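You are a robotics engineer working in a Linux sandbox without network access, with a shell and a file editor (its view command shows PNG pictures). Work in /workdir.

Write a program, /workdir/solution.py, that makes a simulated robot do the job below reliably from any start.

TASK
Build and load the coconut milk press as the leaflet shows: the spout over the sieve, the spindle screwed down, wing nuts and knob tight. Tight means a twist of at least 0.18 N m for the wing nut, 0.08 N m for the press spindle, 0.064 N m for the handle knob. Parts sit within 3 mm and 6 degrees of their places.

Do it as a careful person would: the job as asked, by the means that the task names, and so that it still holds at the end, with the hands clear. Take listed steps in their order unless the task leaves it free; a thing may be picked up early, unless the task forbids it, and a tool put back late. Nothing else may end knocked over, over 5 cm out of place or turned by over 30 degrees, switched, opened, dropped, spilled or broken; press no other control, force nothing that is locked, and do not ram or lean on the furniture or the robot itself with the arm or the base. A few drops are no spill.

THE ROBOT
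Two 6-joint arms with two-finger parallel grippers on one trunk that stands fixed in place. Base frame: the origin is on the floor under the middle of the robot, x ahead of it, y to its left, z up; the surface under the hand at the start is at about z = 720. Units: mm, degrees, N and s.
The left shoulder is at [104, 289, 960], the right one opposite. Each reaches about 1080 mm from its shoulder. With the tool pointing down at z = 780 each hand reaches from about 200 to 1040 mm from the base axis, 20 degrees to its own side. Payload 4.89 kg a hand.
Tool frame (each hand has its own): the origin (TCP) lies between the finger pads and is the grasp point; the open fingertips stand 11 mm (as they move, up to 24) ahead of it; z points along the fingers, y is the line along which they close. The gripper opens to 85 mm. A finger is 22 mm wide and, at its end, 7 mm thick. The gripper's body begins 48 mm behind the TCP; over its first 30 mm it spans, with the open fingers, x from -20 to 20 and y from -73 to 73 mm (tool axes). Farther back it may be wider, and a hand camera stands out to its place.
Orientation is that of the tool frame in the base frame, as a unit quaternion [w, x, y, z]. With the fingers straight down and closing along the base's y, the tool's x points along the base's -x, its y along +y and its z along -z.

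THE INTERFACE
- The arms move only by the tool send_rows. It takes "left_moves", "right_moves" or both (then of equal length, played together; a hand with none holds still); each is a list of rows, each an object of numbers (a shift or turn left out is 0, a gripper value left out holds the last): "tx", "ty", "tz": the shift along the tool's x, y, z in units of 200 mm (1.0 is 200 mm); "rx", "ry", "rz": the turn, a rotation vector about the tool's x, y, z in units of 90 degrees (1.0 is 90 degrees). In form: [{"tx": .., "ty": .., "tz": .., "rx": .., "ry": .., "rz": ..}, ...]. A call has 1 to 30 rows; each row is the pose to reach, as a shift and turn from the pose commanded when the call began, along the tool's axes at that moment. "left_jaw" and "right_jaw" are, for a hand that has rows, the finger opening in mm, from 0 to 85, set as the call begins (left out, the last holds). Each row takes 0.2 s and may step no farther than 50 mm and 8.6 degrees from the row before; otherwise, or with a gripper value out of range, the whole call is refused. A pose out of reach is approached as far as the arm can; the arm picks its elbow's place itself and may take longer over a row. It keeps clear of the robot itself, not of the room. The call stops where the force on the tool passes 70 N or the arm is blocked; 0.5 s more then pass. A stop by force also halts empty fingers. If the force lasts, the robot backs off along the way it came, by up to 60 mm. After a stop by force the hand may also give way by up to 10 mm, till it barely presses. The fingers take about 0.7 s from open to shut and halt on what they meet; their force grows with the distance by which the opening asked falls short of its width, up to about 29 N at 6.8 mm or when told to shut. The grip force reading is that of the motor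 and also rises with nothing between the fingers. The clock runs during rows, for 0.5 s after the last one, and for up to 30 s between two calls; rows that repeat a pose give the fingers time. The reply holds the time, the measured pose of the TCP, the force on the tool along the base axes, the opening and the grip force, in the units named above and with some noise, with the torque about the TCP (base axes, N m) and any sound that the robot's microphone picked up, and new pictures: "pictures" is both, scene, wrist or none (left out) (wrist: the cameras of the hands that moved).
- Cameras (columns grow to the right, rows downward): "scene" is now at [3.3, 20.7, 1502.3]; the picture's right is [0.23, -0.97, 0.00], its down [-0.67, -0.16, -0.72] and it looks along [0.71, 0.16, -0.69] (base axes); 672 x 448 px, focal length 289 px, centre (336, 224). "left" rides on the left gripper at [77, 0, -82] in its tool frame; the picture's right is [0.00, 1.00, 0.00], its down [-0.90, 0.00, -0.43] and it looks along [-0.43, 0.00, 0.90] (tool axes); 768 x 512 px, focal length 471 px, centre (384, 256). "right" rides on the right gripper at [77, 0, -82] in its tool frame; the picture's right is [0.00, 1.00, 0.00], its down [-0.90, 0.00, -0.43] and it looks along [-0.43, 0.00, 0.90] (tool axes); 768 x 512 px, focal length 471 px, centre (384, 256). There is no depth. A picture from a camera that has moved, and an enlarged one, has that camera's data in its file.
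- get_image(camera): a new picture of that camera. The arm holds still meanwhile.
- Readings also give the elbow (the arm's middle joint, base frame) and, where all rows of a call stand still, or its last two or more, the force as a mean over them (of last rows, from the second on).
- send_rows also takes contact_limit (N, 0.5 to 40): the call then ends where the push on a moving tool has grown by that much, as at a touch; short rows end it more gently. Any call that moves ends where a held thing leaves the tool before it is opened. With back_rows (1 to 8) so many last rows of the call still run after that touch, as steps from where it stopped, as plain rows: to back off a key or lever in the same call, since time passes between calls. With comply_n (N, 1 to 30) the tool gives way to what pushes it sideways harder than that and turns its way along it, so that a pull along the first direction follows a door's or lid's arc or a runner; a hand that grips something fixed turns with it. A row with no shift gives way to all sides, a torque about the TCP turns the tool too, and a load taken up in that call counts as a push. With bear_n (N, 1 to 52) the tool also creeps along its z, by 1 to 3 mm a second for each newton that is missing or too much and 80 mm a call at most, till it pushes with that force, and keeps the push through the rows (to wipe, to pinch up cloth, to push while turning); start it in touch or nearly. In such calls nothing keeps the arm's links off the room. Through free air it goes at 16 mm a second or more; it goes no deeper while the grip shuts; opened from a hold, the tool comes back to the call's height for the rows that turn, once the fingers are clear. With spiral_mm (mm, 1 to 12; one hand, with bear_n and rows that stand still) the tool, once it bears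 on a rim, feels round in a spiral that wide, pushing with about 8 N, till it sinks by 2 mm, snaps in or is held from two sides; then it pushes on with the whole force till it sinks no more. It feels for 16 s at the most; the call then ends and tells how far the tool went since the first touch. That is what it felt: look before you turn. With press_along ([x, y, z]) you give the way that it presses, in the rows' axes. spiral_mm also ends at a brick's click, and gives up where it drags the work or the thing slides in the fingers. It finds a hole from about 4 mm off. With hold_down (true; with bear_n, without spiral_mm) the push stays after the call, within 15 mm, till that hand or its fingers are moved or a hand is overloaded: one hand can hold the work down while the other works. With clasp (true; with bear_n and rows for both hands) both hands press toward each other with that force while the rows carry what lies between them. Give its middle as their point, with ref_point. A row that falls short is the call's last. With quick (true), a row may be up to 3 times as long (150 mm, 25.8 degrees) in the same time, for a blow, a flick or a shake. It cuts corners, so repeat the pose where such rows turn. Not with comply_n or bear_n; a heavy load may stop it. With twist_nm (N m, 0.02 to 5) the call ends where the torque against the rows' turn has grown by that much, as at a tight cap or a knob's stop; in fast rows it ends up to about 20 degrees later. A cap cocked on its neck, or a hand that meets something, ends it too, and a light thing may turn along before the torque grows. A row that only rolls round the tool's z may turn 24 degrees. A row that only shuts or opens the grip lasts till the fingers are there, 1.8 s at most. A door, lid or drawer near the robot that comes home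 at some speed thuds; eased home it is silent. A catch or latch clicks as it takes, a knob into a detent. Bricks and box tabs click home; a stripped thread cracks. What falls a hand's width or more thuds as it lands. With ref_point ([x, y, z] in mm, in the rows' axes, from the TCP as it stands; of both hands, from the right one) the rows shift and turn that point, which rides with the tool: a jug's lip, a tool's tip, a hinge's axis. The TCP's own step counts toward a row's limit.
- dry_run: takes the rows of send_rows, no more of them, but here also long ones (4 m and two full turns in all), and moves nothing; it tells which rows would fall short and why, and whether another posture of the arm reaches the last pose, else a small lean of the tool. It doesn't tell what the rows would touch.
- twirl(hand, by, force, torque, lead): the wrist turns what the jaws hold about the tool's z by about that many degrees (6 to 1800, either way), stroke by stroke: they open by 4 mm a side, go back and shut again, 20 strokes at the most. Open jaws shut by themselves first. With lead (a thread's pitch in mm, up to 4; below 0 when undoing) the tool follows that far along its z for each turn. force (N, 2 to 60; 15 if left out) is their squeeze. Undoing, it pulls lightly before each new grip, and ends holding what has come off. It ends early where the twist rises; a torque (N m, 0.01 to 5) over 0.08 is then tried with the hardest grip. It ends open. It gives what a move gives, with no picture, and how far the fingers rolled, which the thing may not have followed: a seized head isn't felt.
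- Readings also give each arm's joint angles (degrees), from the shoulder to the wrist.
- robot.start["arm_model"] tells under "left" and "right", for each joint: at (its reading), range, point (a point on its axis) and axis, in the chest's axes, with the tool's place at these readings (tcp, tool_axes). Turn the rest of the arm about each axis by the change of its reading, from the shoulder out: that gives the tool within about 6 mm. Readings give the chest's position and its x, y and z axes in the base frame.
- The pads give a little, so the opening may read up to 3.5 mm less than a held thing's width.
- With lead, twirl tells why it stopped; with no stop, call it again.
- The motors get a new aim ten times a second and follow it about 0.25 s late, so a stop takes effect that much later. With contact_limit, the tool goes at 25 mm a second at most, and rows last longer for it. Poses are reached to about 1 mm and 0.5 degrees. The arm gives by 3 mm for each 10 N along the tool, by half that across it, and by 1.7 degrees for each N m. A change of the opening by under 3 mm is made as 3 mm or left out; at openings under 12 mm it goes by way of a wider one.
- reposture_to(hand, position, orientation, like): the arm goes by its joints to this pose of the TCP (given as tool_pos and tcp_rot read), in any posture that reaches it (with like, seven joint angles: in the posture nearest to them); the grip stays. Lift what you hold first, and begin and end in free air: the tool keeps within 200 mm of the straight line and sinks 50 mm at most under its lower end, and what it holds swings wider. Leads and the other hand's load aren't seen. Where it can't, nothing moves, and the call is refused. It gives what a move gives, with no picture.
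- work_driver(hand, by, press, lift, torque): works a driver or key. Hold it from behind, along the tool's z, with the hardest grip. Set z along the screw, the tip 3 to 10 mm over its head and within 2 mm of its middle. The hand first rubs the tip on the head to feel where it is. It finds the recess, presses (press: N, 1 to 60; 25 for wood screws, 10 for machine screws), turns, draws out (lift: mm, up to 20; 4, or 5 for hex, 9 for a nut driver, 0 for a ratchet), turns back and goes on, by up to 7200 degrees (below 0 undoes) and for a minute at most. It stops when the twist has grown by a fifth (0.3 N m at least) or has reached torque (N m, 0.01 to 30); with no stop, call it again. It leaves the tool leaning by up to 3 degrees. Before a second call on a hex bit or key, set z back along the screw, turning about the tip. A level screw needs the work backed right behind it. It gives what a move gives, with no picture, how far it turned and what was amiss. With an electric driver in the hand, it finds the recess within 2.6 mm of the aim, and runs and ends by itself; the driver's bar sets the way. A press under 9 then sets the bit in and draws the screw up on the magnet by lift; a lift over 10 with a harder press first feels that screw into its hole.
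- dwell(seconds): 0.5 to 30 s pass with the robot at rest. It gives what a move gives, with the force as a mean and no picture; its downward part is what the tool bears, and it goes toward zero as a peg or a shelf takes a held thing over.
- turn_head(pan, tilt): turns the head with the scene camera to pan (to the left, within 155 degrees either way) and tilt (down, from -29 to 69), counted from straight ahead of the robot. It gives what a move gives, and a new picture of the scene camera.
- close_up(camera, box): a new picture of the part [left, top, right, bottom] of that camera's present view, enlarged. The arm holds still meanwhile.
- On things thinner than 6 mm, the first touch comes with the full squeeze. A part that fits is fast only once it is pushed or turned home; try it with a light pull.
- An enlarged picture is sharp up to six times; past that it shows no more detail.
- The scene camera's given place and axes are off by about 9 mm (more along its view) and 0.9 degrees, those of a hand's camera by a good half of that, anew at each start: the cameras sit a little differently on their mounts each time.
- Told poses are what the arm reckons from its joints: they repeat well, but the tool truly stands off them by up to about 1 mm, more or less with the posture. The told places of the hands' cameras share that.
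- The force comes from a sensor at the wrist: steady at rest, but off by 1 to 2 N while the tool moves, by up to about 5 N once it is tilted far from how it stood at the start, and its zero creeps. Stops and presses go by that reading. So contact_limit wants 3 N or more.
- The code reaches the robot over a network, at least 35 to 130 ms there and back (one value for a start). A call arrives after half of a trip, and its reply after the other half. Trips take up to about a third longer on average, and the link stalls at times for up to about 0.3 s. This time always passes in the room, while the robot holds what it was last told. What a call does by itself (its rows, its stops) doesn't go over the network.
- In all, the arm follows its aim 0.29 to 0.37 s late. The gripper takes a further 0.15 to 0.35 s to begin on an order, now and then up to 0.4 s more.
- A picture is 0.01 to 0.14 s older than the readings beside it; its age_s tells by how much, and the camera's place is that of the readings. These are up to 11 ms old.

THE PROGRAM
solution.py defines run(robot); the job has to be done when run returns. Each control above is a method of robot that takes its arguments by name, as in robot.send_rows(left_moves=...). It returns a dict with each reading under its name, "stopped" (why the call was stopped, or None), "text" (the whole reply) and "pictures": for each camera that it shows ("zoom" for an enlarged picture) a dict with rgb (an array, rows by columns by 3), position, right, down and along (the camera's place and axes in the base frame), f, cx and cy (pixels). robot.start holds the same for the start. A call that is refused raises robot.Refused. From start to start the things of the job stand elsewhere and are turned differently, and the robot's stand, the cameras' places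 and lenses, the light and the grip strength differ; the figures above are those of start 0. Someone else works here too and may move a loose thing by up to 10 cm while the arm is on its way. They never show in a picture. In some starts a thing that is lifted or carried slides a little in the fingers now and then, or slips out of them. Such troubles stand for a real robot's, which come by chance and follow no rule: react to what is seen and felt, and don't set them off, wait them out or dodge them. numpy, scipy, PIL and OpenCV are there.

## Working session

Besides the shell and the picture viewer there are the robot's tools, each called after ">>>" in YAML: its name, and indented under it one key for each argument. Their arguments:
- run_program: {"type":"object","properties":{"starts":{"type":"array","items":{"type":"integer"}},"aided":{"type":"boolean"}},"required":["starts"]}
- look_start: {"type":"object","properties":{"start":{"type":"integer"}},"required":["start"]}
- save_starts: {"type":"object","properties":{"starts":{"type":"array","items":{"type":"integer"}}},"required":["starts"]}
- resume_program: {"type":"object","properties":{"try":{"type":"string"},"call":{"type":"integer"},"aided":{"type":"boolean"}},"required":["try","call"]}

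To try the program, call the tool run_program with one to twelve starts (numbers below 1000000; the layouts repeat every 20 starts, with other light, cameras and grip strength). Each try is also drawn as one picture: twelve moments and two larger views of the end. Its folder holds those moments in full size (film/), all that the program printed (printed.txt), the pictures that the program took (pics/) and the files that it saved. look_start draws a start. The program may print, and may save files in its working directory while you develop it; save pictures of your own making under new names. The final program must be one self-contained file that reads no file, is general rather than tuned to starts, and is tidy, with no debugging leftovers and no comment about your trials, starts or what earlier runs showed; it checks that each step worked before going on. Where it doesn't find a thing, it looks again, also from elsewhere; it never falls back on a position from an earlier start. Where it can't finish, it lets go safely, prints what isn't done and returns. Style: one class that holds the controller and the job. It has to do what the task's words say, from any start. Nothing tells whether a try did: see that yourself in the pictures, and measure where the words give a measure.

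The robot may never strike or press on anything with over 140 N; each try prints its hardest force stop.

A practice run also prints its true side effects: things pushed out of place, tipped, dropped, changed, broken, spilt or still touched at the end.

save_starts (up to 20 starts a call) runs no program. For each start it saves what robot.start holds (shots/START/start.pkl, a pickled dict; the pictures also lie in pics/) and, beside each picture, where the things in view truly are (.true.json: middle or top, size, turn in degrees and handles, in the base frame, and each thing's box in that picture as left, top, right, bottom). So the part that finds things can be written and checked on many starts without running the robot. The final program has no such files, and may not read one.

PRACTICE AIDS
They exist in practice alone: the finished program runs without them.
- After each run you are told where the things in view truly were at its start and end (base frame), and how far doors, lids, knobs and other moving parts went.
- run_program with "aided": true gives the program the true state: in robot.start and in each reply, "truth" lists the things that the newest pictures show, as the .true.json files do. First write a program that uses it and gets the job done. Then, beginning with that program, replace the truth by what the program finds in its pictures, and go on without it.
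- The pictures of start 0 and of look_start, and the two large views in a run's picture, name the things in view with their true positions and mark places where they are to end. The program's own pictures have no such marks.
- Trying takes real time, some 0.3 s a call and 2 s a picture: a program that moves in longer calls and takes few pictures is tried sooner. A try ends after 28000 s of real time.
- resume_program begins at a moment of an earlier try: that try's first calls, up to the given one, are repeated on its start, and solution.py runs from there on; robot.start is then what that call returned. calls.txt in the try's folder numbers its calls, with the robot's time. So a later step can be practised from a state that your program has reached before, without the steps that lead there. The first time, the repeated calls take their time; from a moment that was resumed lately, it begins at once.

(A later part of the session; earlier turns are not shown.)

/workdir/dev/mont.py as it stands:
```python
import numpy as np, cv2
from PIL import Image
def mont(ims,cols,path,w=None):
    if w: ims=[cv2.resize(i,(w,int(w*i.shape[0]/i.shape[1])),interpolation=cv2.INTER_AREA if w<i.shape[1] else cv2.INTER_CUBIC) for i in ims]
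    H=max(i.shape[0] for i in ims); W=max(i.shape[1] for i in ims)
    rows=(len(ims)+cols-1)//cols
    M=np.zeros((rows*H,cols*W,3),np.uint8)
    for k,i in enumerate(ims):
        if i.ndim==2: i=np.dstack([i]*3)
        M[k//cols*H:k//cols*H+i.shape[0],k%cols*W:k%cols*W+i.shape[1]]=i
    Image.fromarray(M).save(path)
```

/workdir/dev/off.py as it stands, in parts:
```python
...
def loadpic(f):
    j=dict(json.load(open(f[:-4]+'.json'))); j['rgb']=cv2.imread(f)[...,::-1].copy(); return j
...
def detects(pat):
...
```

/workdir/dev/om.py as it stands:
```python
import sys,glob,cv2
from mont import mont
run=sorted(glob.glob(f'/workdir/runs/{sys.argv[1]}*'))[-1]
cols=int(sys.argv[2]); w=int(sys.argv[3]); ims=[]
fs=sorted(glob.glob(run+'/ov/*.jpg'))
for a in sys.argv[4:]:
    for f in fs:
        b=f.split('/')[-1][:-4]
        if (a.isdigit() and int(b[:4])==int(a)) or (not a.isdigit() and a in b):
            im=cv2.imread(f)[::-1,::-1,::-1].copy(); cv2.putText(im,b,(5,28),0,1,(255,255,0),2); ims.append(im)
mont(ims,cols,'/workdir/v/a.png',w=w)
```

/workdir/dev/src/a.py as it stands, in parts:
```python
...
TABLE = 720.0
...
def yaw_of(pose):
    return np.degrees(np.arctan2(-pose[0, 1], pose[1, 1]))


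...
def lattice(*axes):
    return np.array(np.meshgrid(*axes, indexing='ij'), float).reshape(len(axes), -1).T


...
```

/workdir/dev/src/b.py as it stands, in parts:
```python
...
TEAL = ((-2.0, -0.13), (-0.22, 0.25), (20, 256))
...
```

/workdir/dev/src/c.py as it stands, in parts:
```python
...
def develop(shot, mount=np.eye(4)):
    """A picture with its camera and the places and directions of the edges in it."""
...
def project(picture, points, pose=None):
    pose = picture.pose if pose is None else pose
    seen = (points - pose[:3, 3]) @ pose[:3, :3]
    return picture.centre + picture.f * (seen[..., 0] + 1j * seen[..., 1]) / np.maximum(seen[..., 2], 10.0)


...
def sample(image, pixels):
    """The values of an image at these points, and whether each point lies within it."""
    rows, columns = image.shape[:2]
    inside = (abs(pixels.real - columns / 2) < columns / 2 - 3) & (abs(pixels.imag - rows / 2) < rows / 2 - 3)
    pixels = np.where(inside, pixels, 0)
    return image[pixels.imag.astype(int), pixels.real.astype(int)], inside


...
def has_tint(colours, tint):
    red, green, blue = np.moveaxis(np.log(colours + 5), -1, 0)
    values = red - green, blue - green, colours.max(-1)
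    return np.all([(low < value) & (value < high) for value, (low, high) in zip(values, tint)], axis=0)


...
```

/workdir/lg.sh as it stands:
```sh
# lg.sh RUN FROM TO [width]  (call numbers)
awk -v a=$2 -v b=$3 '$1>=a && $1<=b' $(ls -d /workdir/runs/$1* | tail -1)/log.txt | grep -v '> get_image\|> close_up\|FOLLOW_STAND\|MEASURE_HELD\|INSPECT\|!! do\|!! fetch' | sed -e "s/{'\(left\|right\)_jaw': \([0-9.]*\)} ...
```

View /workdir/runs/034_start82/film.png

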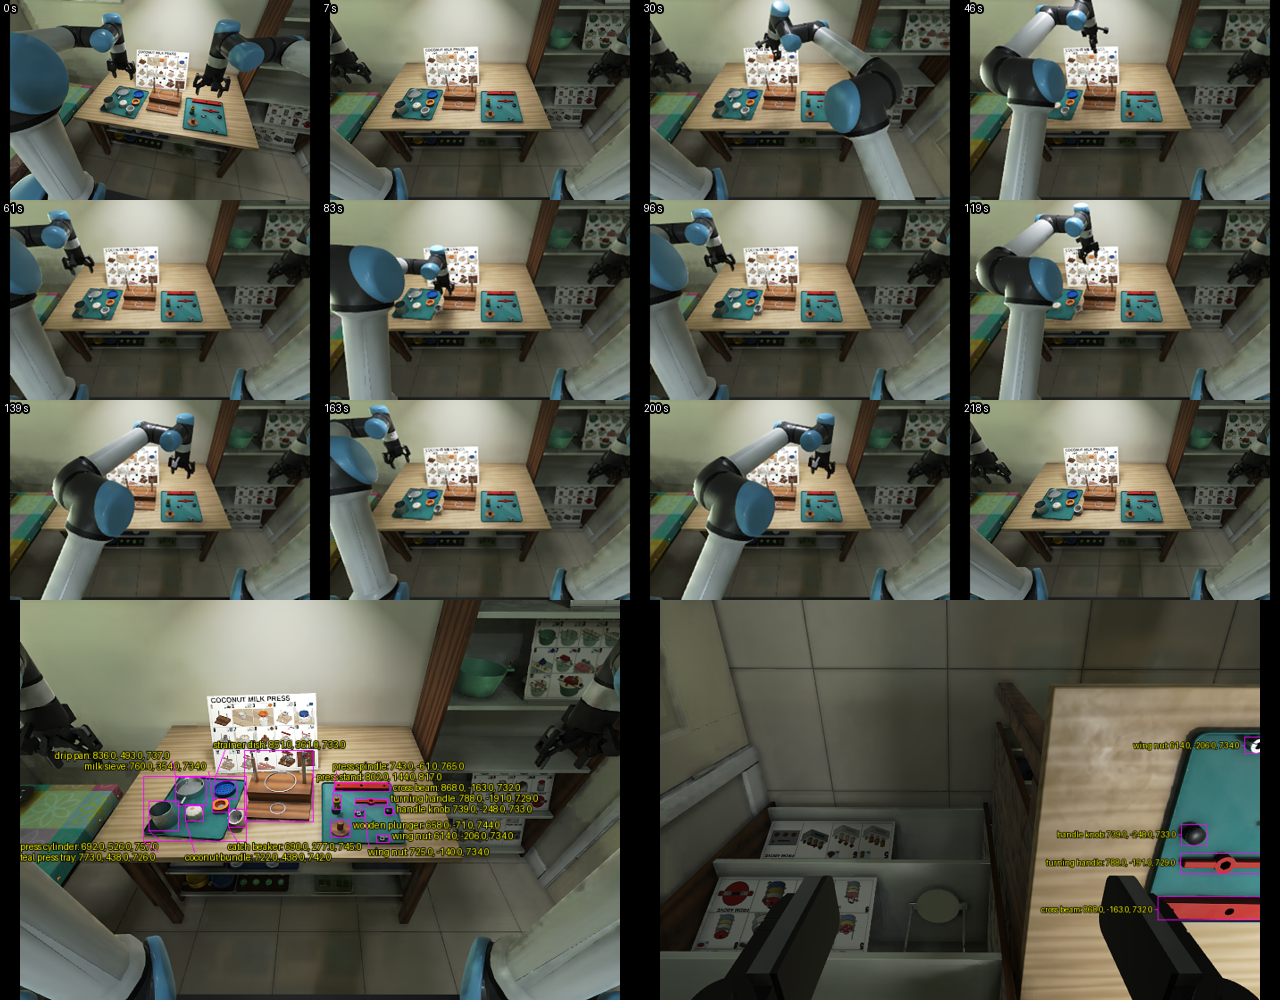

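```bash
cd /workdir; bash lg.sh 034_start82 28 48; cd dev; python3 om.py 034_start82 3 420 beaker
```

```text
 28 56.9 stand None (842.0 143.5 720.0 y-92.7) sup 0.81 TRUE (841.9 141.9 720.0 y-93.0)
 28 56.9 mount [-0.00 5.43 -5.63] [-0.16 0.18 -0.68]
 28 56.9 SURVEY left
 29 61.3 > l 14 jaw85.0 [709.7 428.8 1030.3] j7=0 w=85.2 F[-0.1 -0.3 0.1] T[0.03 -0.01 -0.01] 
 30 61.3 loose bundle (722.3 438.8 724.0 y-0.0) cylinder (692.3 527.1 724.0 y-0.0) sieve (759.7 355.5 724.0 y-0.0) beaker (670.2 363.6 724.0 y-0.0) dish (850.4 362.3 724.
 30 61.3 DO catch beaker
 30 61.3 FETCH catch beaker
 30 61.3 SURVEY left
 31 65.4 > l 2 jaw85.0 [731.7 430.4 1030.0] j7=0 w=85.2 F[-0.8 -0.4 -0.1] T[0.06 -0.12 -0.02] 
 32 65.4 loose bundle (722.3 438.5 724.0 y-0.0) cylinder (692.2 526.9 724.0 y-0.0) sieve (759.7 355.2 724.0 y-0.0) beaker (670.1 363.4 724.0 y-0.0) pan (852.4 492.0 724.0
 32 65.4 PICK_UP catch beaker
 33 70.0 > l 7 jaw64.0 [669.6 364.0 815.6] j7=-8 w=64.4 F[-0.4 0.3 0.6] T[-0.04 -0.05 -0.02] 
 34 70.0 measure catch beaker exp (670.1 363.4 724.0 y-0.0) got (670.3 363.2 724.0 y-0.0) sup 0.87 TRUE (670.0 363.0 724.0 y-95.0)
 35 71.6 > l 2 [669.9 363.9 786.7] j7=-8 w=64.4 F[-0.6 -0.4 0.0] T[0.06 -0.08 -0.02] 
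 36 74.2 > l 9 cl4 [670.6 363.0 762.2] j7=-7 w=64.4 F[0.0 -0.4 0.4] T[0.06 0.01 0.00] 
 37 76.5 > l 1 jaw49.0 [670.6 363.0 762.4] j7=-7 w=54.4 F[0.0 -0.3 0.7] T[0.05 0.00 0.00] 
 38 78.5 > l 6 cl9 [670.2 363.2 790.0] j7=-7 w=54.4 F[-0.4 -0.1 -1.3] T[0.01 -0.07 -0.03] 
 38 78.5 PUT_IN left catch beaker
 39 80.5 > l 11 [722.0 216.1 831.4] j7=-7 w=44.4 F[-0.5 0.4 -0.2] T[-0.07 -0.05 -0.03] STOP row 7 (left hand): the held thing left the tool; the commanded p
 39 80.5 !! put_in it slipped out of the fingers
 39 80.5 CLEAR_HANDS
 40 83.2 > l 9 cl9 [721.7 216.0 871.0] j7=-7 w=49.1 F[-0.1 -0.3 -0.1] T[0.03 -0.02 -0.02] 
 40 83.2 DO catch beaker
 40 83.2 FETCH catch beaker
 40 83.2 SURVEY left
 41 85.4 > l 7 jaw85.0 [731.7 430.6 1031.4] j7=0 w=85.2 F[-0.7 -0.1 0.3] T[0.02 -0.10 -0.02] 
 42 85.4 loose bundle (722.2 438.3 724.0 y-0.0) cylinder (692.1 526.7 724.0 y-0.0) sieve (759.6 355.0 724.0 y-0.0) pan (852.3 492.1 724.0 y-97.4) dish (850.2 361.9 724.0 
 42 85.4 PICK_UP catch beaker
 43 90.5 > l 8 jaw64.0 [686.2 277.2 811.3] j7=1 w=63.9 F[-0.9 0.1 0.1] T[-0.01 -0.10 -0.02] 
 44 90.5 measure catch beaker exp (685.5 277.2 720.0 y-0.0) got (688.8 281.7 714.9 y0.0 t2.8) sup 0.30 TRUE (690.0 277.0 717.0 y-116.0) tilt 21
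 44 90.5 !! pick_up it is not where it was seen
 44 90.5 CLEAR_HANDS
 45 93.5 > l 9 cl9 [686.2 277.2 851.2] j7=1 w=63.9 F[-1.0 0.2 -0.1] T[-0.03 -0.14 -0.03] 
 45 93.5 DO catch beaker
 45 93.5 FETCH catch beaker
 45 93.5 SURVEY left
 46 95.7 > l 7 jaw85.0 [733.6 430.8 1030.1] j7=-0 w=85.2 F[-0.4 -0.4 -0.2] T[0.05 -0.05 -0.03] 
 47 95.7 loose bundle (722.2 438.8 724.0 y-0.0) cylinder (692.1 527.2 724.0 y-0.0) sieve (759.6 355.5 724.0 y-0.0) dish (850.4 362.3 724.0 y-0.0) pan (852.4 492.6 724.0 y
 47 95.7 SURVEY left
 48 102.9 > l 18 jaw85.0 [795.8 474.8 1030.5] j7=-142 w=85.2 F[-0.7 -0.6 0.4] T[0.07 -0.10 -0.02] 
```

View /workdir/v/a.png

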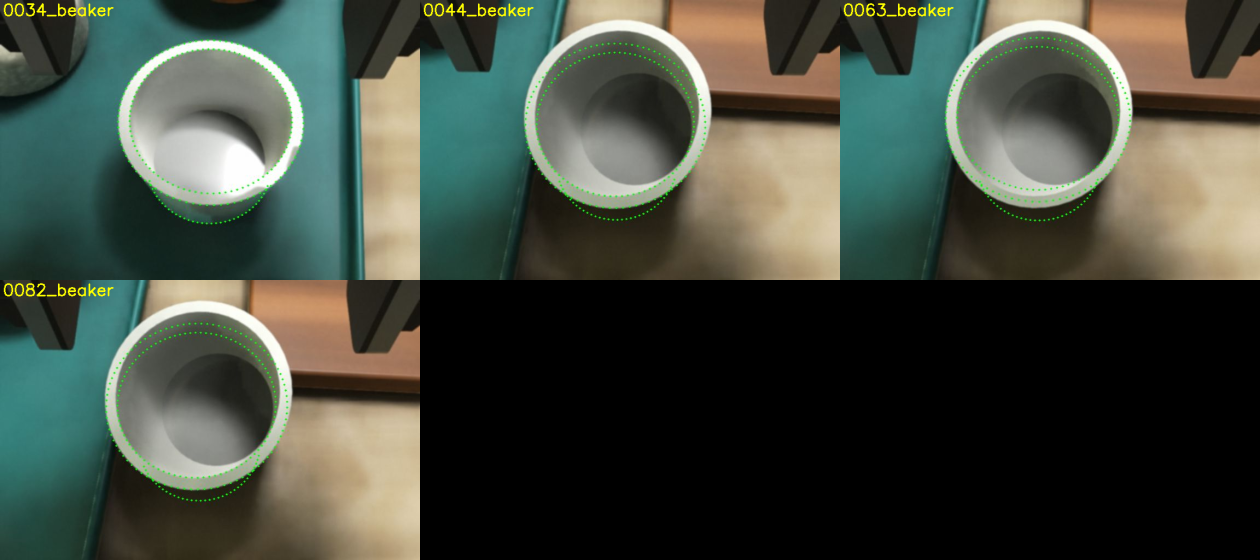

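```bash
cd /workdir; ls runs/034_start88/pics | head; cat dev/t_tray.py | head -40; ls shots | head -50; cat dev/data.py
```

```text
000_left.json
000_left.png
000_right.json
000_right.png
000_scene.json
000_scene.png
004_scene.json
004_scene.png
006_right.json
006_right.png
from t_cons import *
ims=[];prof={}
for s in (20,21,22,24,25,27,28,32,35,37):
    for e in load(s):
        if not e['tag'].startswith('tray'): continue
        h=e['hand']; p=develop(e['pic'],mnt(s,h))
        ts=[t for f in load(s) for t in f['truth'] if t['name']==('teal press tray' if h=='left' else 'teal spindle tray')]
        if not ts: continue
        t=ts[0]; P=level(*t['centre'][:2],720,t['yaw'])
        E=lambda a,b,z:np.vstack([line((-a+25,k*b,z),(a-25,k*b,z)) for k in PM]+[line((k*a,-b+25,z),(k*a,b-25,z)) for k in PM])
        a,b=t['size'][0]/2,t['size'][1]/2
        g,sc=scan(p,E(a,b,11),grid(P[:3,3],4,1),t['yaw']+np.array([-.5,0,.5]),1)
        Q,sup=fit([p],E(a,b,11),g,(3,3,0,0,0,1))
        row=[]
        for da,z in((0,11),(0,12),(-1,12),(-.5,10.5),(0,9),(-4,12)):
            Q,sup=fit([p],E(a+da,b+da,z),g,(3,3,0,0,0,1)); m=match(p,E(a+da,b+da,z),Q,2)
            prof.setdefault((da,z),[]).append((sup[0],np.linalg.norm((Q-P)[:2,3]),np.median(abs(misfit(m,Q)))))
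print(t['size'])
for k,v in prof.items(): print(k,len(v),np.median(v,0).round(2),np.min(v,0).round(2),np.max(v,0).round(2))
0
1
10
11
12
13
14
15
16
17
18
19
2
3
4
5
6
7
8
9
import pickle, glob, cv2, numpy as np
RUNS={int(p.split('start')[1].split('/')[0]):p for p in glob.glob('/workdir/runs/02[23]_start*/log.pkl')}
_c={}
def load(s):
    if s not in _c:
        _c.clear()
        L=pickle.load(open(RUNS[s],'rb'))
        for e in L: e['pic']['rgb']=cv2.imdecode(e['pic']['rgb'],1)
        _c[s]=L
    return _c[s]
```

```bash
cd /workdir/dev; cat > t_trays.py <<'E'
from off import *
rows=[];ims=[]
for run in sorted(glob.glob('/workdir/runs/03[0-9]_*')):
    fs=sorted(glob.glob(run+'/pics/*_scene.png'))
    if len(fs)<2: continue
    sh=loadpic(fs[1]); picture=develop(sh)
    xs, ys = np.arange(350, 1150, 10), np.arange(-750, 750, 10)
    spots = lattice(xs, ys, [TABLE])
    colours, inside = sample(picture.rgb, project(picture, spots))
    teal = (has_tint(colours, TEAL) & inside).reshape(len(xs), len(ys))
    share = cv2.blur(teal.astype(np.float32), (29, 29), borderType=cv2.BORDER_CONSTANT).ravel()
    s=share.copy(); out=[]
    for k in range(4):
        i=s.argmax(); out.append('(%d %d %.2f)'%(*spots[i,:2],s[i])); s[norm(spots-spots[i],axis=1)<300]=0
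    d=list(detects(run.split('/')[-1]))
    tr=[m for m in d if m['stand'] is not None]
    t=tr[-1] if tr else None
    txt=''
    if t:
        txt='stand %d %d y%d'%(*t['stand'][:2,3],yaw_of(t['stand']))+' '+' '.join('%s %d %d y%d'%(k[0],*v[:2,3],yaw_of(v)) for k,v in t['trays'].items())
    print(run[-12:],*out,txt)
    if run.endswith('88'): cv2.imwrite('/workdir/v/a.png',np.hstack([sh['rgb'][...,::-1],cv2.resize(np.dstack([teal[::-1,::-1].astype(np.uint8)*255]*3),(840,448),interpolation=0)]))
E
python3 t_trays.py
```

```text
/030_start40 (750 -120 0.74) (780 490 0.67) (490 600 0.46) (980 -610 0.16) stand 793 113 y-175 l 768 473 y-76 r 747 -125 y-86
/030_start47 (670 -250 0.66) (690 360 0.63) (510 600 0.22) (450 180 0.08) stand 709 12 y167 l 699 359 y-85 r 696 -257 y75
/030_start48 (780 -350 0.65) (810 290 0.54) (740 600 0.37) (470 740 0.10) stand 874 -49 y-80 l 822 274 y73 r 786 -350 y91
/030_start49 (820 -300 0.71) (830 310 0.60) (680 570 0.29) (590 130 0.09) stand 872 5 y-87 l 822 309 y80 r 809 -282 y-88
/030_start52 (810 -300 0.70) (790 280 0.54) (550 100 0.08) (560 480 0.07) 
/030_start58 (850 -200 0.78) (840 420 0.66) (620 630 0.13) (600 240 0.11) stand 880 83 y91 l 828 413 y83 r 846 -195 y-89
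/031_start62 (760 -140 0.78) (780 460 0.60) (940 100 0.07) (540 280 0.07) stand 840 142 y-92 l 772 436 y84 r 746 -147 y90
/031_start64 (790 -350 0.74) (780 270 0.54) (600 520 0.27) (530 100 0.08) stand 751 -22 y11 l 800 272 y74 r 796 -347 y90
/031_start65 (760 -160 0.76) (770 470 0.67) (530 290 0.14) (880 -630 0.14) stand 816 108 y164 l 752 475 y-85 r 748 -147 y-89
/031_start66 (710 -280 0.77) (740 310 0.63) (570 600 0.42) (840 740 0.12) stand 748 -62 y-176 l 727 294 y78 r 703 -293 y90
/031_start72 (810 -300 0.70) (790 280 0.62) (670 600 0.36) (940 740 0.10) stand 901 0 y-96 l 789 291 y-87 r 799 -293 y85
/031_start78 (850 -210 0.76) (830 420 0.61) (630 650 0.10) (590 240 0.07) stand 882 83 y91 l 829 410 y83 r 849 -195 y89
/033_start70 (820 -230 0.72) (800 400 0.61) (620 640 0.24) (350 490 0.08) stand 780 82 y-6 l 808 386 y77 r 814 -237 y88
/033_start71 (690 -290 0.70) (680 320 0.61) (530 580 0.26) (430 150 0.07) stand 759 -8 y-96 l 702 322 y76 r 709 -289 y-87
/033_start72 (810 -300 0.70) (790 280 0.63) (670 600 0.36) (940 740 0.10) stand 901 -1 y-97 l 790 291 y-87 r 799 -294 y85
/033_start74 (670 -330 0.72) (690 280 0.58) (520 530 0.31) (450 100 0.08) stand 776 -117 y178 l 708 274 y74 r 682 -341 y-88
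/033_start75 (640 -300 0.73) (640 310 0.64) (490 580 0.45) (450 -680 0.20) stand 727 -20 y-91 l 636 305 y82 r 646 -301 y89
/033_start76 (720 -350 0.75) (760 250 0.63) (510 80 0.15) (900 -600 0.14) stand 863 -59 y-91 l 763 252 y81 r 741 -340 y-86
/034_start77 (820 -340 0.80) (790 290 0.64) (680 600 0.41) (950 740 0.14) stand 812 2 y80 l 790 294 y84 r 812 -310 y91
/034_start79 (670 -290 0.73) (690 280 0.62) (580 600 0.44) (850 740 0.10) stand 705 33 y0 l 707 279 y-83 r 693 -289 y87
/034_start80 (740 -120 0.71) (760 470 0.51) (580 230 0.07) (920 120 0.06) stand 792 113 y-176 l 768 475 y-76 r 746 -125 y-86
/034_start81 (790 -250 0.74) (790 360 0.63) (610 600 0.26) (550 180 0.10) stand 745 1 y163 l 800 348 y81 r 798 -247 y90
/034_start82 (730 -150 0.73) (750 440 0.59) (510 260 0.07) (910 90 0.06) stand 842 143 y-92 l 772 441 y84 r 748 -146 y89
/034_start83 (750 -260 0.73) (790 370 0.61) (590 600 0.22) (530 220 0.07) stand 728 0 y176 l 794 373 y79 r 747 -247 y90
/034_start84 (800 -350 0.78) (790 270 0.65) (660 600 0.62) (950 680 0.54) stand 751 -21 y10 l 799 270 y74 r 797 -346 y90
/034_start85 (760 -170 0.73) (770 460 0.60) (530 640 0.07) (530 280 0.06) stand 815 107 y164 l 753 473 y-85 r 746 -148 y-89
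/034_start86 (720 -290 0.75) (730 310 0.60) (580 600 0.38) (360 -680 0.19) stand 751 -61 y-175 l 727 297 y78 r 705 -292 y90
/034_start87 (680 -260 0.68) (690 360 0.63) (510 600 0.27) (840 620 0.09) stand 709 14 y167 l 697 360 y-85 r 696 -255 y75
/034_start88 (750 -380 0.76) (1000 600 0.71) (800 240 0.62) (490 490 0.53) stand 872 -50 y-80 l 1033 714 y0 r 785 -350 y-88
/034_start89 (810 -280 0.78) (840 330 0.65) (680 600 0.39) (600 150 0.13) stand 871 5 y-87 l 824 311 y80 r 807 -283 y92
```

View /workdir/v/a.png

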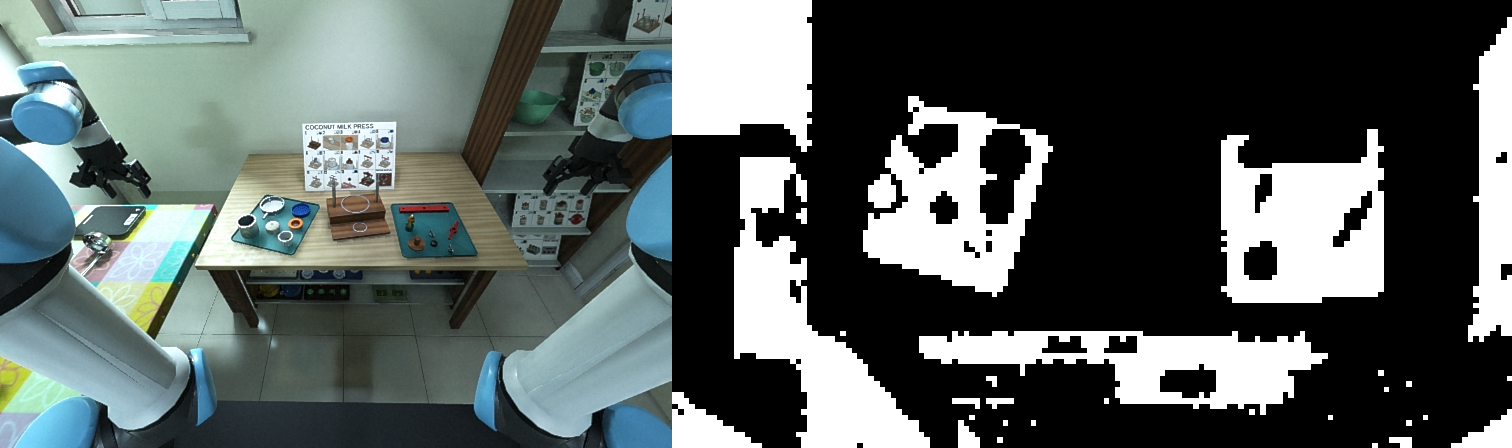

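```bash
cd /workdir/dev; cat > t_trays.py <<'E'
from off import *
fs=[(r[-12:],sorted(glob.glob(r+'/pics/*_scene.png'))) for r in sorted(glob.glob('/workdir/runs/0[23][0-9]_*'))]
worst=[]
for run,f in fs:
    if len(f)<2: continue
    sh=loadpic(f[1]); picture=develop(sh)
    xs, ys = np.arange(350, 1250, 10), np.arange(-850, 850, 10)
    spots = lattice(xs, ys, [TABLE])
    colours, inside = sample(picture.rgb, project(picture, spots))
    teal = (has_tint(colours, TEAL) & inside).reshape(len(xs), len(ys)).astype(np.float32)
    inner,outer=(cv2.blur(teal,(s,s)).ravel() for s in (29,41))
    share=2*(inner-outer)
    s=share.copy(); out=[];v=[]
    for k in range(3):
        i=s.argmax(); out.append('(%d %d %.2f)'%(*spots[i,:2],s[i])); v.append(s[i]); s[norm(spots-spots[i],axis=1)<300]=0
    worst.append((v[1]-v[2],run,out))
for w in sorted(worst)[:14]: print('%.2f'%w[0],w[1],*w[2])
print(len(worst))
E
python3 t_trays.py
```

```text
0.00 /033_start70 (820 -230 0.71) (800 400 0.54) (750 840 0.54)
0.01 /031_start78 (850 -210 0.74) (670 840 0.57) (830 420 0.56)
0.01 /034_start84 (800 -350 0.77) (350 -850 0.58) (790 270 0.56)
0.03 /023_start27 (670 -250 0.60) (700 380 0.46) (490 830 0.44)
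0.03 /021_start38 (840 -210 0.72) (820 400 0.56) (730 840 0.53)
0.03 /023_start38 (840 -210 0.72) (820 400 0.56) (730 840 0.53)
0.03 /021_start27 (670 -250 0.60) (700 380 0.47) (490 830 0.44)
0.04 /033_start75 (640 -300 0.72) (350 -850 0.62) (640 310 0.58)
0.04 /030_start58 (850 -200 0.76) (730 840 0.64) (840 420 0.60)
0.04 /034_start83 (750 -260 0.71) (790 370 0.56) (700 840 0.51)
0.05 /034_start88 (750 -380 0.75) (350 840 0.59) (1000 -850 0.54)
0.06 /034_start87 (680 -260 0.61) (690 360 0.59) (350 -840 0.53)
0.06 /033_start76 (720 -350 0.70) (760 250 0.56) (1150 840 0.50)
0.07 /034_start79 (670 -290 0.72) (690 280 0.58) (350 -850 0.51)
64
```

```bash
cd /workdir/dev; cat > t_trays.py <<'E'
from off import *
fs=[(r[-12:],sorted(glob.glob(r+'/pics/*_scene.png'))) for r in sorted(glob.glob('/workdir/runs/0[23][0-9]_*'))]
worst=[]
for run,f in fs:
    if len(f)<2: continue
    sh=loadpic(f[1]); picture=develop(sh)
    xs, ys = np.arange(350, 1150, 10), np.arange(-750, 750, 10)
    spots = lattice(xs, ys, [TABLE])
    colours, inside = sample(picture.rgb, project(picture, spots))
    teal = (has_tint(colours, TEAL) & inside).reshape(len(xs), len(ys)).astype(np.float32)
    share=cv2.blur(teal,(29,29))-cv2.blur(teal,(41,41))
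    peaks=np.flatnonzero((share==cv2.dilate(share,np.ones((25,25))))&(share>0.05))
    share=share.ravel()
    pairs=sorted(((min(share[[a,b]]),a,b) for a,b in itertools.permutations(peaks,2) if (abs((spots[a]-spots[b])[:2]-(0,620))<200).all()),reverse=True)
    b=pairs[0]
    others=[p for p in pairs if max(norm(spots[p[1]]-spots[b[1]]),norm(spots[p[2]]-spots[b[2]]))>100]
    worst.append((b[0]-(others[0][0] if others else 0),run,'%.2f'%b[0],spots[b[1],:2],spots[b[2],:2],len(peaks)))
for w in sorted(worst,key=lambda w:w[0])[:8]: print('%.2f'%w[0],*w[1:])
print(len(worst), [w for w in worst if '88' in w[1]])
E
python3 t_trays.py
```

```text
0.00 /021_start32 0.30 [780. 280.] [ 790. -320.] 69
0.00 /021_start35 0.27 [660. 310.] [ 660. -310.] 4
0.00 /023_start35 0.27 [660. 310.] [ 660. -310.] 4
0.00 /030_start48 0.24 [810. 290.] [ 780. -340.] 4
0.00 /031_start66 0.27 [740. 320.] [ 710. -280.] 5
0.00 /034_start77 0.28 [790. 290.] [ 820. -340.] 3
0.00 /034_start79 0.29 [690. 280.] [ 670. -290.] 19
0.00 /034_start86 0.27 [740. 310.] [ 720. -290.] 6
64 [(np.float32(0.15871304), '/034_start88', '0.27', array([800., 240.]), array([ 750., -380.]), 15)]
```

```bash
cd /workdir/dev; sed -i 's/min(share\[\[a,b\]\])/share[a]+share[b]/' t_trays.py; python3 t_trays.py; bash ../lg.sh 034_start85 300 420 | grep -v 'stand\|measure' | head -120
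```

```text
0.02 /021_start26 0.73 [ 690. -290.] [ 660. -750.] 10
0.04 /030_start48 0.56 [810. 290.] [ 780. -340.] 4
0.05 /034_start79 0.65 [690. 280.] [ 670. -290.] 19
0.06 /033_start72 0.65 [790. 290.] [ 810. -300.] 12
0.06 /031_start72 0.64 [790. 290.] [ 810. -300.] 8
0.06 /021_start32 0.66 [780. 280.] [ 790. -320.] 69
0.06 /034_start77 0.67 [790. 290.] [ 820. -340.] 3
0.06 /023_start32 0.66 [780. 280.] [ 790. -320.] 69
64 [(np.float32(0.3674261), '/034_start88', '0.64', array([800., 240.]), array([ 750., -380.]), 15)]
 301 558.4 SCREW_DOWN left first wing nut
 302 562.3 > l 6 jaw48.0 [894.3 87.3 974.9] j7=34 w=48.1 F[0.1 -0.9 0.9] T[0.16 0.01 0.01] 
 303 565.4 > l 12 cl4 [898.0 85.4 932.6] j7=34 w=48.1 F[1.0 -0.7 0.7] T[0.13 0.12 -0.01] 
 304 566.3 > l 1 [898.0 85.4 932.7] j7=34 w=48.1 F[0.7 -0.6 0.7] T[0.12 0.09 0.00] 
 305 567.9 > l 1 jaw0.0 [898.1 85.4 935.9] j7=34 w=7.6 F[0.3 -0.1 5.6] T[0.07 0.01 -0.03] 
 306 569.8 > l 1 jaw48.0 [898.2 85.4 935.9] j7=34 w=48.1 F[0.2 -0.7 0.5] T[0.12 0.03 -0.02] 
 306 569.8 !! screw_down the fingers did not close on it
 306 569.8 CLEAR_HANDS
 307 572.4 > l 9 cl9 [897.3 85.4 972.8] j7=34 w=48.1 F[0.1 -0.8 1.1] T[0.13 0.02 -0.02] 
 307 572.4 DO first wing nut
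 307 572.4 CHECK right first wing nut
 307 572.4 PARK left
 308 576.1 > l 15 jaw85.0 [558.3 558.1 1079.4] j7=-30 w=84.8 F[-0.2 -0.6 0.6] T[0.10 -0.03 -0.01] 
 309 581.2 > r 17 jaw85.0 [885.0 70.8 1018.4] j7=0 w=84.8 F[-1.7 -0.5 -0.6] T[0.05 -0.29 0.01] 
 311 581.2 CHECK left first wing nut
 311 581.2 PARK right
 312 587.4 > r 17 jaw85.0 [559.4 -561.0 1079.1] j7=-31 w=84.8 F[0.0 0.5 -0.5] T[-0.08 0.01 0.00] 
 313 591.2 > l 15 jaw85.0 [901.7 88.3 1016.9] j7=1 w=84.8 F[0.9 -0.5 1.5] T[0.12 0.16 -0.03] 
 315 591.2 SCREW_DOWN left first wing nut
 316 595.5 > l 6 jaw48.0 [894.0 87.5 974.2] j7=34 w=48.1 F[0.9 -0.9 1.2] T[0.14 0.13 -0.01] 
 317 598.6 > l 12 cl4 [898.5 86.3 933.3] j7=34 w=48.1 F[0.3 -0.7 1.7] T[0.13 0.04 0.00] 
 318 599.6 > l 1 [898.5 86.3 933.4] j7=34 w=48.1 F[0.1 -1.1 1.4] T[0.18 0.02 0.00] 
 319 601.1 > l 1 jaw0.0 [898.7 86.2 935.9] j7=34 w=7.6 F[0.3 -1.0 5.0] T[0.03 -0.01 0.00] 
 320 603.5 > l 1 jaw48.0 [898.7 86.2 935.9] j7=34 w=48.3 F[0.4 -0.1 0.8] T[0.03 0.05 -0.02] 
 320 603.5 !! screw_down the fingers did not close on it
 320 603.5 CLEAR_HANDS
 321 606.0 > l 9 cl9 [898.7 86.0 973.2] j7=34 w=48.3 F[0.1 -0.1 0.2] T[0.04 0.00 -0.04] 
 321 606.0 DO first wing nut
 321 606.0 CHECK right first wing nut
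 321 606.0 PARK left
 322 609.8 > l 15 jaw85.0 [558.5 558.8 1082.6] j7=-30 w=85.3 F[0.1 -0.9 1.1] T[0.15 -0.01 -0.03] 
 323 614.0 > r 17 jaw85.0 [885.1 71.5 1012.9] j7=0 w=84.8 F[-2.2 -1.2 -0.9] T[0.17 -0.34 0.01] 
 325 614.0 CHECK left first wing nut
 325 614.0 PARK right
 326 620.2 > r 17 jaw85.0 [559.8 -560.4 1079.1] j7=-31 w=84.8 F[0.2 0.2 -0.8] T[-0.02 0.04 0.00] 
 327 624.0 > l 15 jaw85.0 [899.6 87.2 1014.7] j7=0 w=85.3 F[1.3 -0.3 1.3] T[0.07 0.21 -0.05] 
 329 624.0 SCREW_DOWN left first wing nut
 330 627.7 > l 6 jaw48.0 [894.0 87.5 974.4] j7=34 w=48.3 F[0.5 -0.7 1.8] T[0.13 0.08 0.00] 
 331 630.9 > l 12 cl4 [898.3 86.4 932.5] j7=34 w=48.3 F[0.8 -1.1 0.9] T[0.17 0.11 -0.01] 
 332 632.0 > l 2 cl4 [898.5 85.2 932.6] j7=34 w=48.3 F[0.6 -0.7 0.9] T[0.11 0.08 -0.03] 
 333 633.1 > l 2 cl4 [897.3 85.3 932.3] j7=34 w=48.3 F[0.7 -0.7 1.2] T[0.13 0.10 -0.01] 
 334 634.1 > l 1 [897.3 85.4 932.3] j7=34 w=48.3 F[0.8 -0.8 1.3] T[0.14 0.11 -0.02] 
 335 635.8 > l 1 jaw0.0 [897.5 85.1 935.6] j7=34 w=7.6 F[-0.1 -0.3 6.2] T[0.07 0.04 -0.02] 
 336 637.8 > l 1 jaw48.0 [897.6 85.1 935.7] j7=34 w=48.1 F[0.2 -0.3 0.3] T[0.07 0.01 -0.03] 
 336 637.8 !! screw_down the fingers did not close on it
 336 637.8 CLEAR_HANDS
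 337 640.3 > l 9 cl9 [897.6 85.1 972.4] j7=34 w=48.1 F[0.6 -0.3 0.9] T[0.05 0.08 -0.02] 
 337 640.3 DO first wing nut
 337 640.3 CHECK right first wing nut
 337 640.3 PARK left
 338 644.1 > l 15 jaw85.0 [559.2 559.3 1081.1] j7=-31 w=84.8 F[1.0 -0.8 0.9] T[0.14 0.12 -0.01] 
 339 648.3 > r 17 jaw85.0 [883.0 71.8 1015.9] j7=0 w=84.8 F[-2.0 -0.5 -1.4] T[0.09 -0.37 0.00] 
 341 648.3 CHECK left first wing nut
 341 648.3 PARK right
 342 654.7 > r 17 jaw85.0 [559.2 -559.4 1080.8] j7=-30 w=84.8 F[0.1 0.4 -0.6] T[-0.06 0.01 0.02] 
 343 658.5 > l 15 jaw85.0 [902.2 89.0 1015.2] j7=0 w=84.8 F[1.4 -0.4 0.7] T[0.10 0.22 -0.03] 
 345 658.5 SCREW_DOWN left first wing nut
 346 662.7 > l 6 jaw48.0 [894.1 87.7 974.4] j7=34 w=48.1 F[1.0 -0.6 1.6] T[0.12 0.17 0.00] 
 347 665.9 > l 12 cl4 [898.7 84.9 932.9] j7=34 w=48.1 F[0.9 -1.0 1.7] T[0.19 0.14 -0.01] 
 348 667.0 > l 2 cl4 [897.7 84.8 932.4] j7=34 w=48.1 F[0.9 -0.5 1.1] T[0.09 0.12 -0.03] 
 349 668.1 > l 2 cl4 [898.7 85.8 932.3] j7=34 w=48.1 F[1.0 -1.2 0.8] T[0.20 0.13 0.00] 
 350 669.1 > l 1 [898.7 85.8 932.4] j7=34 w=48.1 F[0.8 -1.1 0.9] T[0.18 0.11 -0.01] 
 351 670.6 > l 1 jaw0.0 [899.0 86.0 936.1] j7=34 w=7.6 F[0.6 -0.5 6.7] T[0.20 0.06 0.00] 
 352 673.2 > l 1 jaw48.0 [899.0 86.0 936.1] j7=34 w=48.1 F[0.6 -1.2 0.8] T[0.19 0.08 -0.02] 
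 352 673.2 !! screw_down the fingers did not close on it
 352 673.2 CLEAR_HANDS
 353 675.8 > l 9 cl9 [898.8 86.2 972.0] j7=34 w=48.1 F[0.4 -0.9 0.7] T[0.14 0.07 -0.02] 
 353 675.8 DO first wing nut
 353 675.8 CHECK right first wing nut
 353 675.8 PARK left
 354 679.6 > l 15 jaw85.0 [560.6 559.6 1081.1] j7=-31 w=84.8 F[0.5 -1.7 1.5] T[0.26 0.05 -0.03] 
 355 683.7 > r 17 jaw85.0 [884.7 71.9 1017.6] j7=0 w=84.8 F[-1.7 -0.5 -1.4] T[0.09 -0.32 -0.01] 
 357 683.7 CHECK left first wing nut
 357 683.7 PARK right
 358 689.9 > r 17 jaw85.0 [559.3 -560.2 1076.7] j7=-31 w=84.8 F[0.1 0.6 -1.0] T[-0.07 0.01 0.02] 
 359 693.7 > l 15 jaw85.0 [899.2 86.8 1016.0] j7=-0 w=84.8 F[1.5 -0.3 1.3] T[0.08 0.22 -0.05] 
 361 693.7 SCREW_DOWN left first wing nut
 362 697.4 > l 6 jaw48.0 [895.2 86.9 974.3] j7=34 w=48.1 F[0.7 -0.5 1.5] T[0.09 0.11 -0.02] 
 363 700.5 > l 12 cl4 [898.4 86.2 932.0] j7=34 w=48.1 F[1.3 0.2 0.7] T[-0.01 0.20 -0.04] 
 364 701.5 > l 1 [898.4 86.2 932.0] j7=34 w=48.1 F[1.4 -0.1 0.7] T[0.03 0.21 -0.03] 
 365 703.2 > l 1 jaw0.0 [898.9 86.0 935.8] j7=34 w=7.6 F[1.1 -0.5 7.2] T[0.08 0.03 -0.03] 
 366 705.2 > l 1 jaw48.0 [898.8 86.0 935.7] j7=34 w=48.3 F[0.3 -0.4 1.4] T[0.09 0.04 -0.03] 
 366 705.2 !! screw_down the fingers did not close on it
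 366 705.2 CLEAR_HANDS
 367 707.7 > l 9 cl9 [898.2 85.9 972.1] j7=34 w=48.3 F[0.4 0.3 1.2] T[-0.02 0.06 -0.05] 
 367 707.7 PARK left
 368 711.5 > l 15 jaw85.0 [560.9 561.3 1080.5] j7=-31 w=85.3 F[0.8 -0.6 1.5] T[0.10 0.09 -0.01] 
 368 711.5 PARK right
 369 712.6 > r 2 jaw85.0 [560.1 -560.0 1080.1] j7=-31 w=84.8 F[-0.4 0.6 -0.6] T[-0.09 -0.07 -0.01] 
 369 712.6 END cpu 81
```

```bash
cd /workdir; bash lg.sh 034_start85 205 282 | grep -v 'stand\|measure' | cut -c1-130 | awk 'NR<14 || NR>38'; grep -h -B0 -A3 'far doors\|wing nut' runs/034_start85/*.txt | head -0; ls runs/034_start85
```

```text
 205 373.2 > r 12 cl4 [898.9 82.4 936.9] j7=165 w=16.7 F[-1.8 -0.2 -0.2] T[-0.04 -0.29 -0.06] STOP row 12 touch
 206 374.6 > r 1 jaw26.7 [898.9 82.4 936.9] j7=165 w=26.7 F[-1.3 0.1 -0.3] T[0.00 -0.21 -0.02] 
 207 377.5 > r 11 cl9 [898.9 82.5 991.0] j7=165 w=26.7 F[-1.2 -0.1 -1.8] T[0.07 -0.26 -0.02] 
 207 377.5 CHECK right first wing nut
 209 377.5 CHECK left first wing nut
 209 377.5 PARK right
 210 384.3 > r 21 jaw85.0 [559.5 -559.4 1080.6] j7=-31 w=84.8 F[0.2 0.5 0.2] T[-0.07 0.03 -0.01] 
 211 388.1 > l 15 jaw85.0 [900.7 87.1 1023.2] j7=0 w=85.3 F[1.1 -0.8 0.8] T[0.15 0.18 0.00] 
 213 388.1 SCREW_DOWN left first wing nut
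 214 392.9 > l 9 jaw48.0 [894.0 87.3 974.4] j7=58 w=48.3 F[-0.3 -0.4 1.0] T[0.08 -0.04 -0.01] 
 215 396.0 > l 12 cl4 [898.1 86.0 932.1] j7=58 w=48.3 F[0.7 -1.0 1.5] T[0.17 0.10 0.00] 
 216 397.0 > l 1 [898.0 85.9 932.0] j7=58 w=48.3 F[0.7 -0.9 1.5] T[0.16 0.10 0.00] 
 217 398.5 > l 1 jaw0.0 [898.5 85.3 932.2] j7=58 w=17.6 F[4.6 -2.9 1.6] T[0.18 0.16 0.00] 
 243 452.0 > l 8 [899.0 86.0 932.2] j7=20 w=48.1 F[0.3 -0.9 1.3] T[0.15 0.04 -0.01] 
 244 454.2 > l 1 jaw0.0 [899.0 85.9 932.1] j7=20 w=15.9 F[0.2 -0.9 1.3] T[0.23 0.00 -0.01] 
 245 457.7 > l 8 {'twist_nm': 0.1} [898.8 85.8 931.3] j7=-160 w=15.9 F[0.5 -0.4 0.7] T[0.07 0.09 0.02] 
 246 459.2 > l 1 jaw48.0 [898.8 85.8 931.3] j7=-160 w=48.1 F[0.4 -0.8 0.7] T[0.16 0.04 -0.01] 
 247 461.6 > l 8 [899.3 85.6 931.7] j7=20 w=48.1 F[0.0 -0.4 0.8] T[0.08 0.00 -0.02] 
 248 463.1 > l 1 jaw0.0 [899.0 85.9 931.9] j7=20 w=15.7 F[0.2 -0.8 0.8] T[0.16 -0.01 0.00] 
 249 466.7 > l 8 {'twist_nm': 0.1} [898.6 85.7 931.4] j7=-160 w=15.9 F[-0.4 0.0 0.6] T[0.00 -0.02 0.00] 
 250 468.0 > l 1 jaw48.0 [898.6 85.7 931.5] j7=-160 w=48.1 F[0.0 -0.2 0.8] T[0.06 -0.01 -0.03] 
 251 470.4 > l 8 [899.0 85.7 931.9] j7=20 w=48.1 F[0.9 -0.2 1.8] T[0.06 0.14 -0.03] 
 252 472.2 > l 1 jaw0.0 [899.0 85.8 931.8] j7=20 w=15.9 F[0.4 0.5 1.4] T[0.09 0.10 -0.03] 
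 253 475.3 > l 8 {'twist_nm': 0.1} [898.9 85.6 931.4] j7=-160 w=15.9 F[0.5 -0.3 1.3] T[0.07 0.11 0.02] 
 254 476.7 > l 1 jaw48.0 [898.9 85.6 931.4] j7=-160 w=48.1 F[0.7 -0.6 1.5] T[0.12 0.11 -0.01] 
 255 479.0 > l 8 [898.9 85.6 931.6] j7=20 w=48.1 F[0.6 -1.3 0.7] T[0.20 0.10 0.00] 
 256 480.6 > l 1 jaw0.0 [898.9 85.7 932.1] j7=20 w=15.7 F[0.5 -0.9 1.0] T[0.15 0.10 -0.01] 
 257 483.0 > l 8 {'twist_nm': 0.1} [898.9 85.7 931.6] j7=-160 w=15.9 F[-0.4 -0.6 0.8] T[0.05 -0.03 0.02] 
 258 484.5 > l 1 jaw48.0 [898.9 85.7 931.6] j7=-160 w=48.1 F[-0.3 -1.2 0.9] T[0.20 -0.04 -0.01] 
 259 486.9 > l 8 [899.0 85.6 931.9] j7=20 w=48.1 F[0.0 -0.4 0.9] T[0.08 0.01 -0.01] 
 260 488.4 > l 1 jaw0.0 [899.1 85.8 932.2] j7=20 w=15.7 F[0.3 -0.3 0.9] T[0.11 0.02 -0.01] 
 261 491.6 > l 8 {'twist_nm': 0.1} [898.3 85.7 931.4] j7=-160 w=15.7 F[0.6 0.1 1.2] T[-0.05 0.04 0.02] 
 262 493.1 > l 1 jaw48.0 [898.3 85.7 931.4] j7=-160 w=48.1 F[0.2 -0.6 0.3] T[0.11 0.01 -0.01] 
 263 495.5 > l 8 [898.3 85.6 931.8] j7=20 w=48.1 F[0.6 -1.3 0.9] T[0.23 0.09 0.01] 
 264 497.6 > l 1 jaw0.0 [898.3 85.6 931.8] j7=20 w=15.7 F[0.4 -0.6 1.0] T[0.20 0.07 -0.01] 
 265 503.8 > l 30 {'twist_nm': 0.1} [898.6 85.9 931.3] j7=-107 w=15.9 F[0.4 0.0 0.9] T[0.07 0.04 -0.12] STOP row 23 (left hand): t
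 266 505.3 > l 1 jaw48.0 [898.6 85.8 931.3] j7=-106 w=48.1 F[0.5 -0.2 0.9] T[0.05 0.08 -0.01] 
 267 506.2 > l 1 [899.7 85.8 931.4] j7=-106 w=48.1 F[0.8 0.0 0.5] T[0.02 0.11 -0.02] 
 268 508.6 > l 8 [899.3 85.4 930.5] j7=74 w=48.1 F[0.3 -1.4 0.8] T[0.22 0.04 0.00] 
 269 510.1 > l 1 jaw0.0 [898.7 85.7 930.8] j7=74 w=15.9 F[-1.7 0.3 0.8] T[0.17 0.09 0.01] 
 270 511.1 > l 1 [898.7 85.8 930.8] j7=74 w=15.9 F[0.4 -1.0 1.2] T[0.20 0.11 0.00] 
 271 512.2 > l 2 [898.8 85.8 930.8] j7=71 w=15.9 F[0.5 -0.8 1.0] T[0.16 0.03 0.09] 
 272 513.4 > l 2 [898.8 85.9 930.8] j7=69 w=15.9 F[0.8 -1.3 1.0] T[0.19 0.10 0.09] 
 273 514.5 > l 2 [898.8 85.9 930.8] j7=66 w=15.9 F[1.3 -0.9 0.7] T[0.18 0.13 0.11] 
 274 515.6 > l 2 [898.8 85.9 930.8] j7=64 w=15.9 F[1.2 -0.9 0.5] T[0.04 0.04 0.16] 
 275 516.8 > l 2 [898.8 85.8 930.8] j7=62 w=15.9 F[0.9 -1.4 1.1] T[0.22 0.04 0.18] 
 276 517.9 > l 2 [898.8 85.9 930.8] j7=59 w=15.9 F[0.4 -1.0 1.0] T[0.11 0.10 0.18] 
 277 519.1 > l 2 [898.7 85.8 930.8] j7=56 w=15.9 F[0.9 -0.9 1.7] T[0.16 0.17 0.23] 
 278 520.2 > l 2 [898.7 85.8 930.8] j7=54 w=16.5 F[0.3 -1.8 0.5] T[0.27 0.07 0.26] 
 279 521.4 > l 2 [898.8 85.8 930.8] j7=52 w=16.5 F[1.3 -0.6 0.6] T[0.07 0.07 0.21] 
 280 522.5 > l 2 [898.6 85.8 930.9] j7=49 w=16.5 F[0.1 -1.0 1.7] T[0.15 0.13 0.22] 
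 281 523.6 > l 2 [898.8 85.8 930.9] j7=47 w=16.7 F[0.2 -0.8 1.6] T[0.10 0.01 0.21] 
 282 524.8 > l 2 [898.8 85.8 930.9] j7=44 w=16.7 F[0.5 -0.8 1.2] T[0.12 0.03 0.21] 
calls.txt
detects.pkl
film
film.png
log.txt
measures.pkl
ov
pics
printed.txt
solution.py
```

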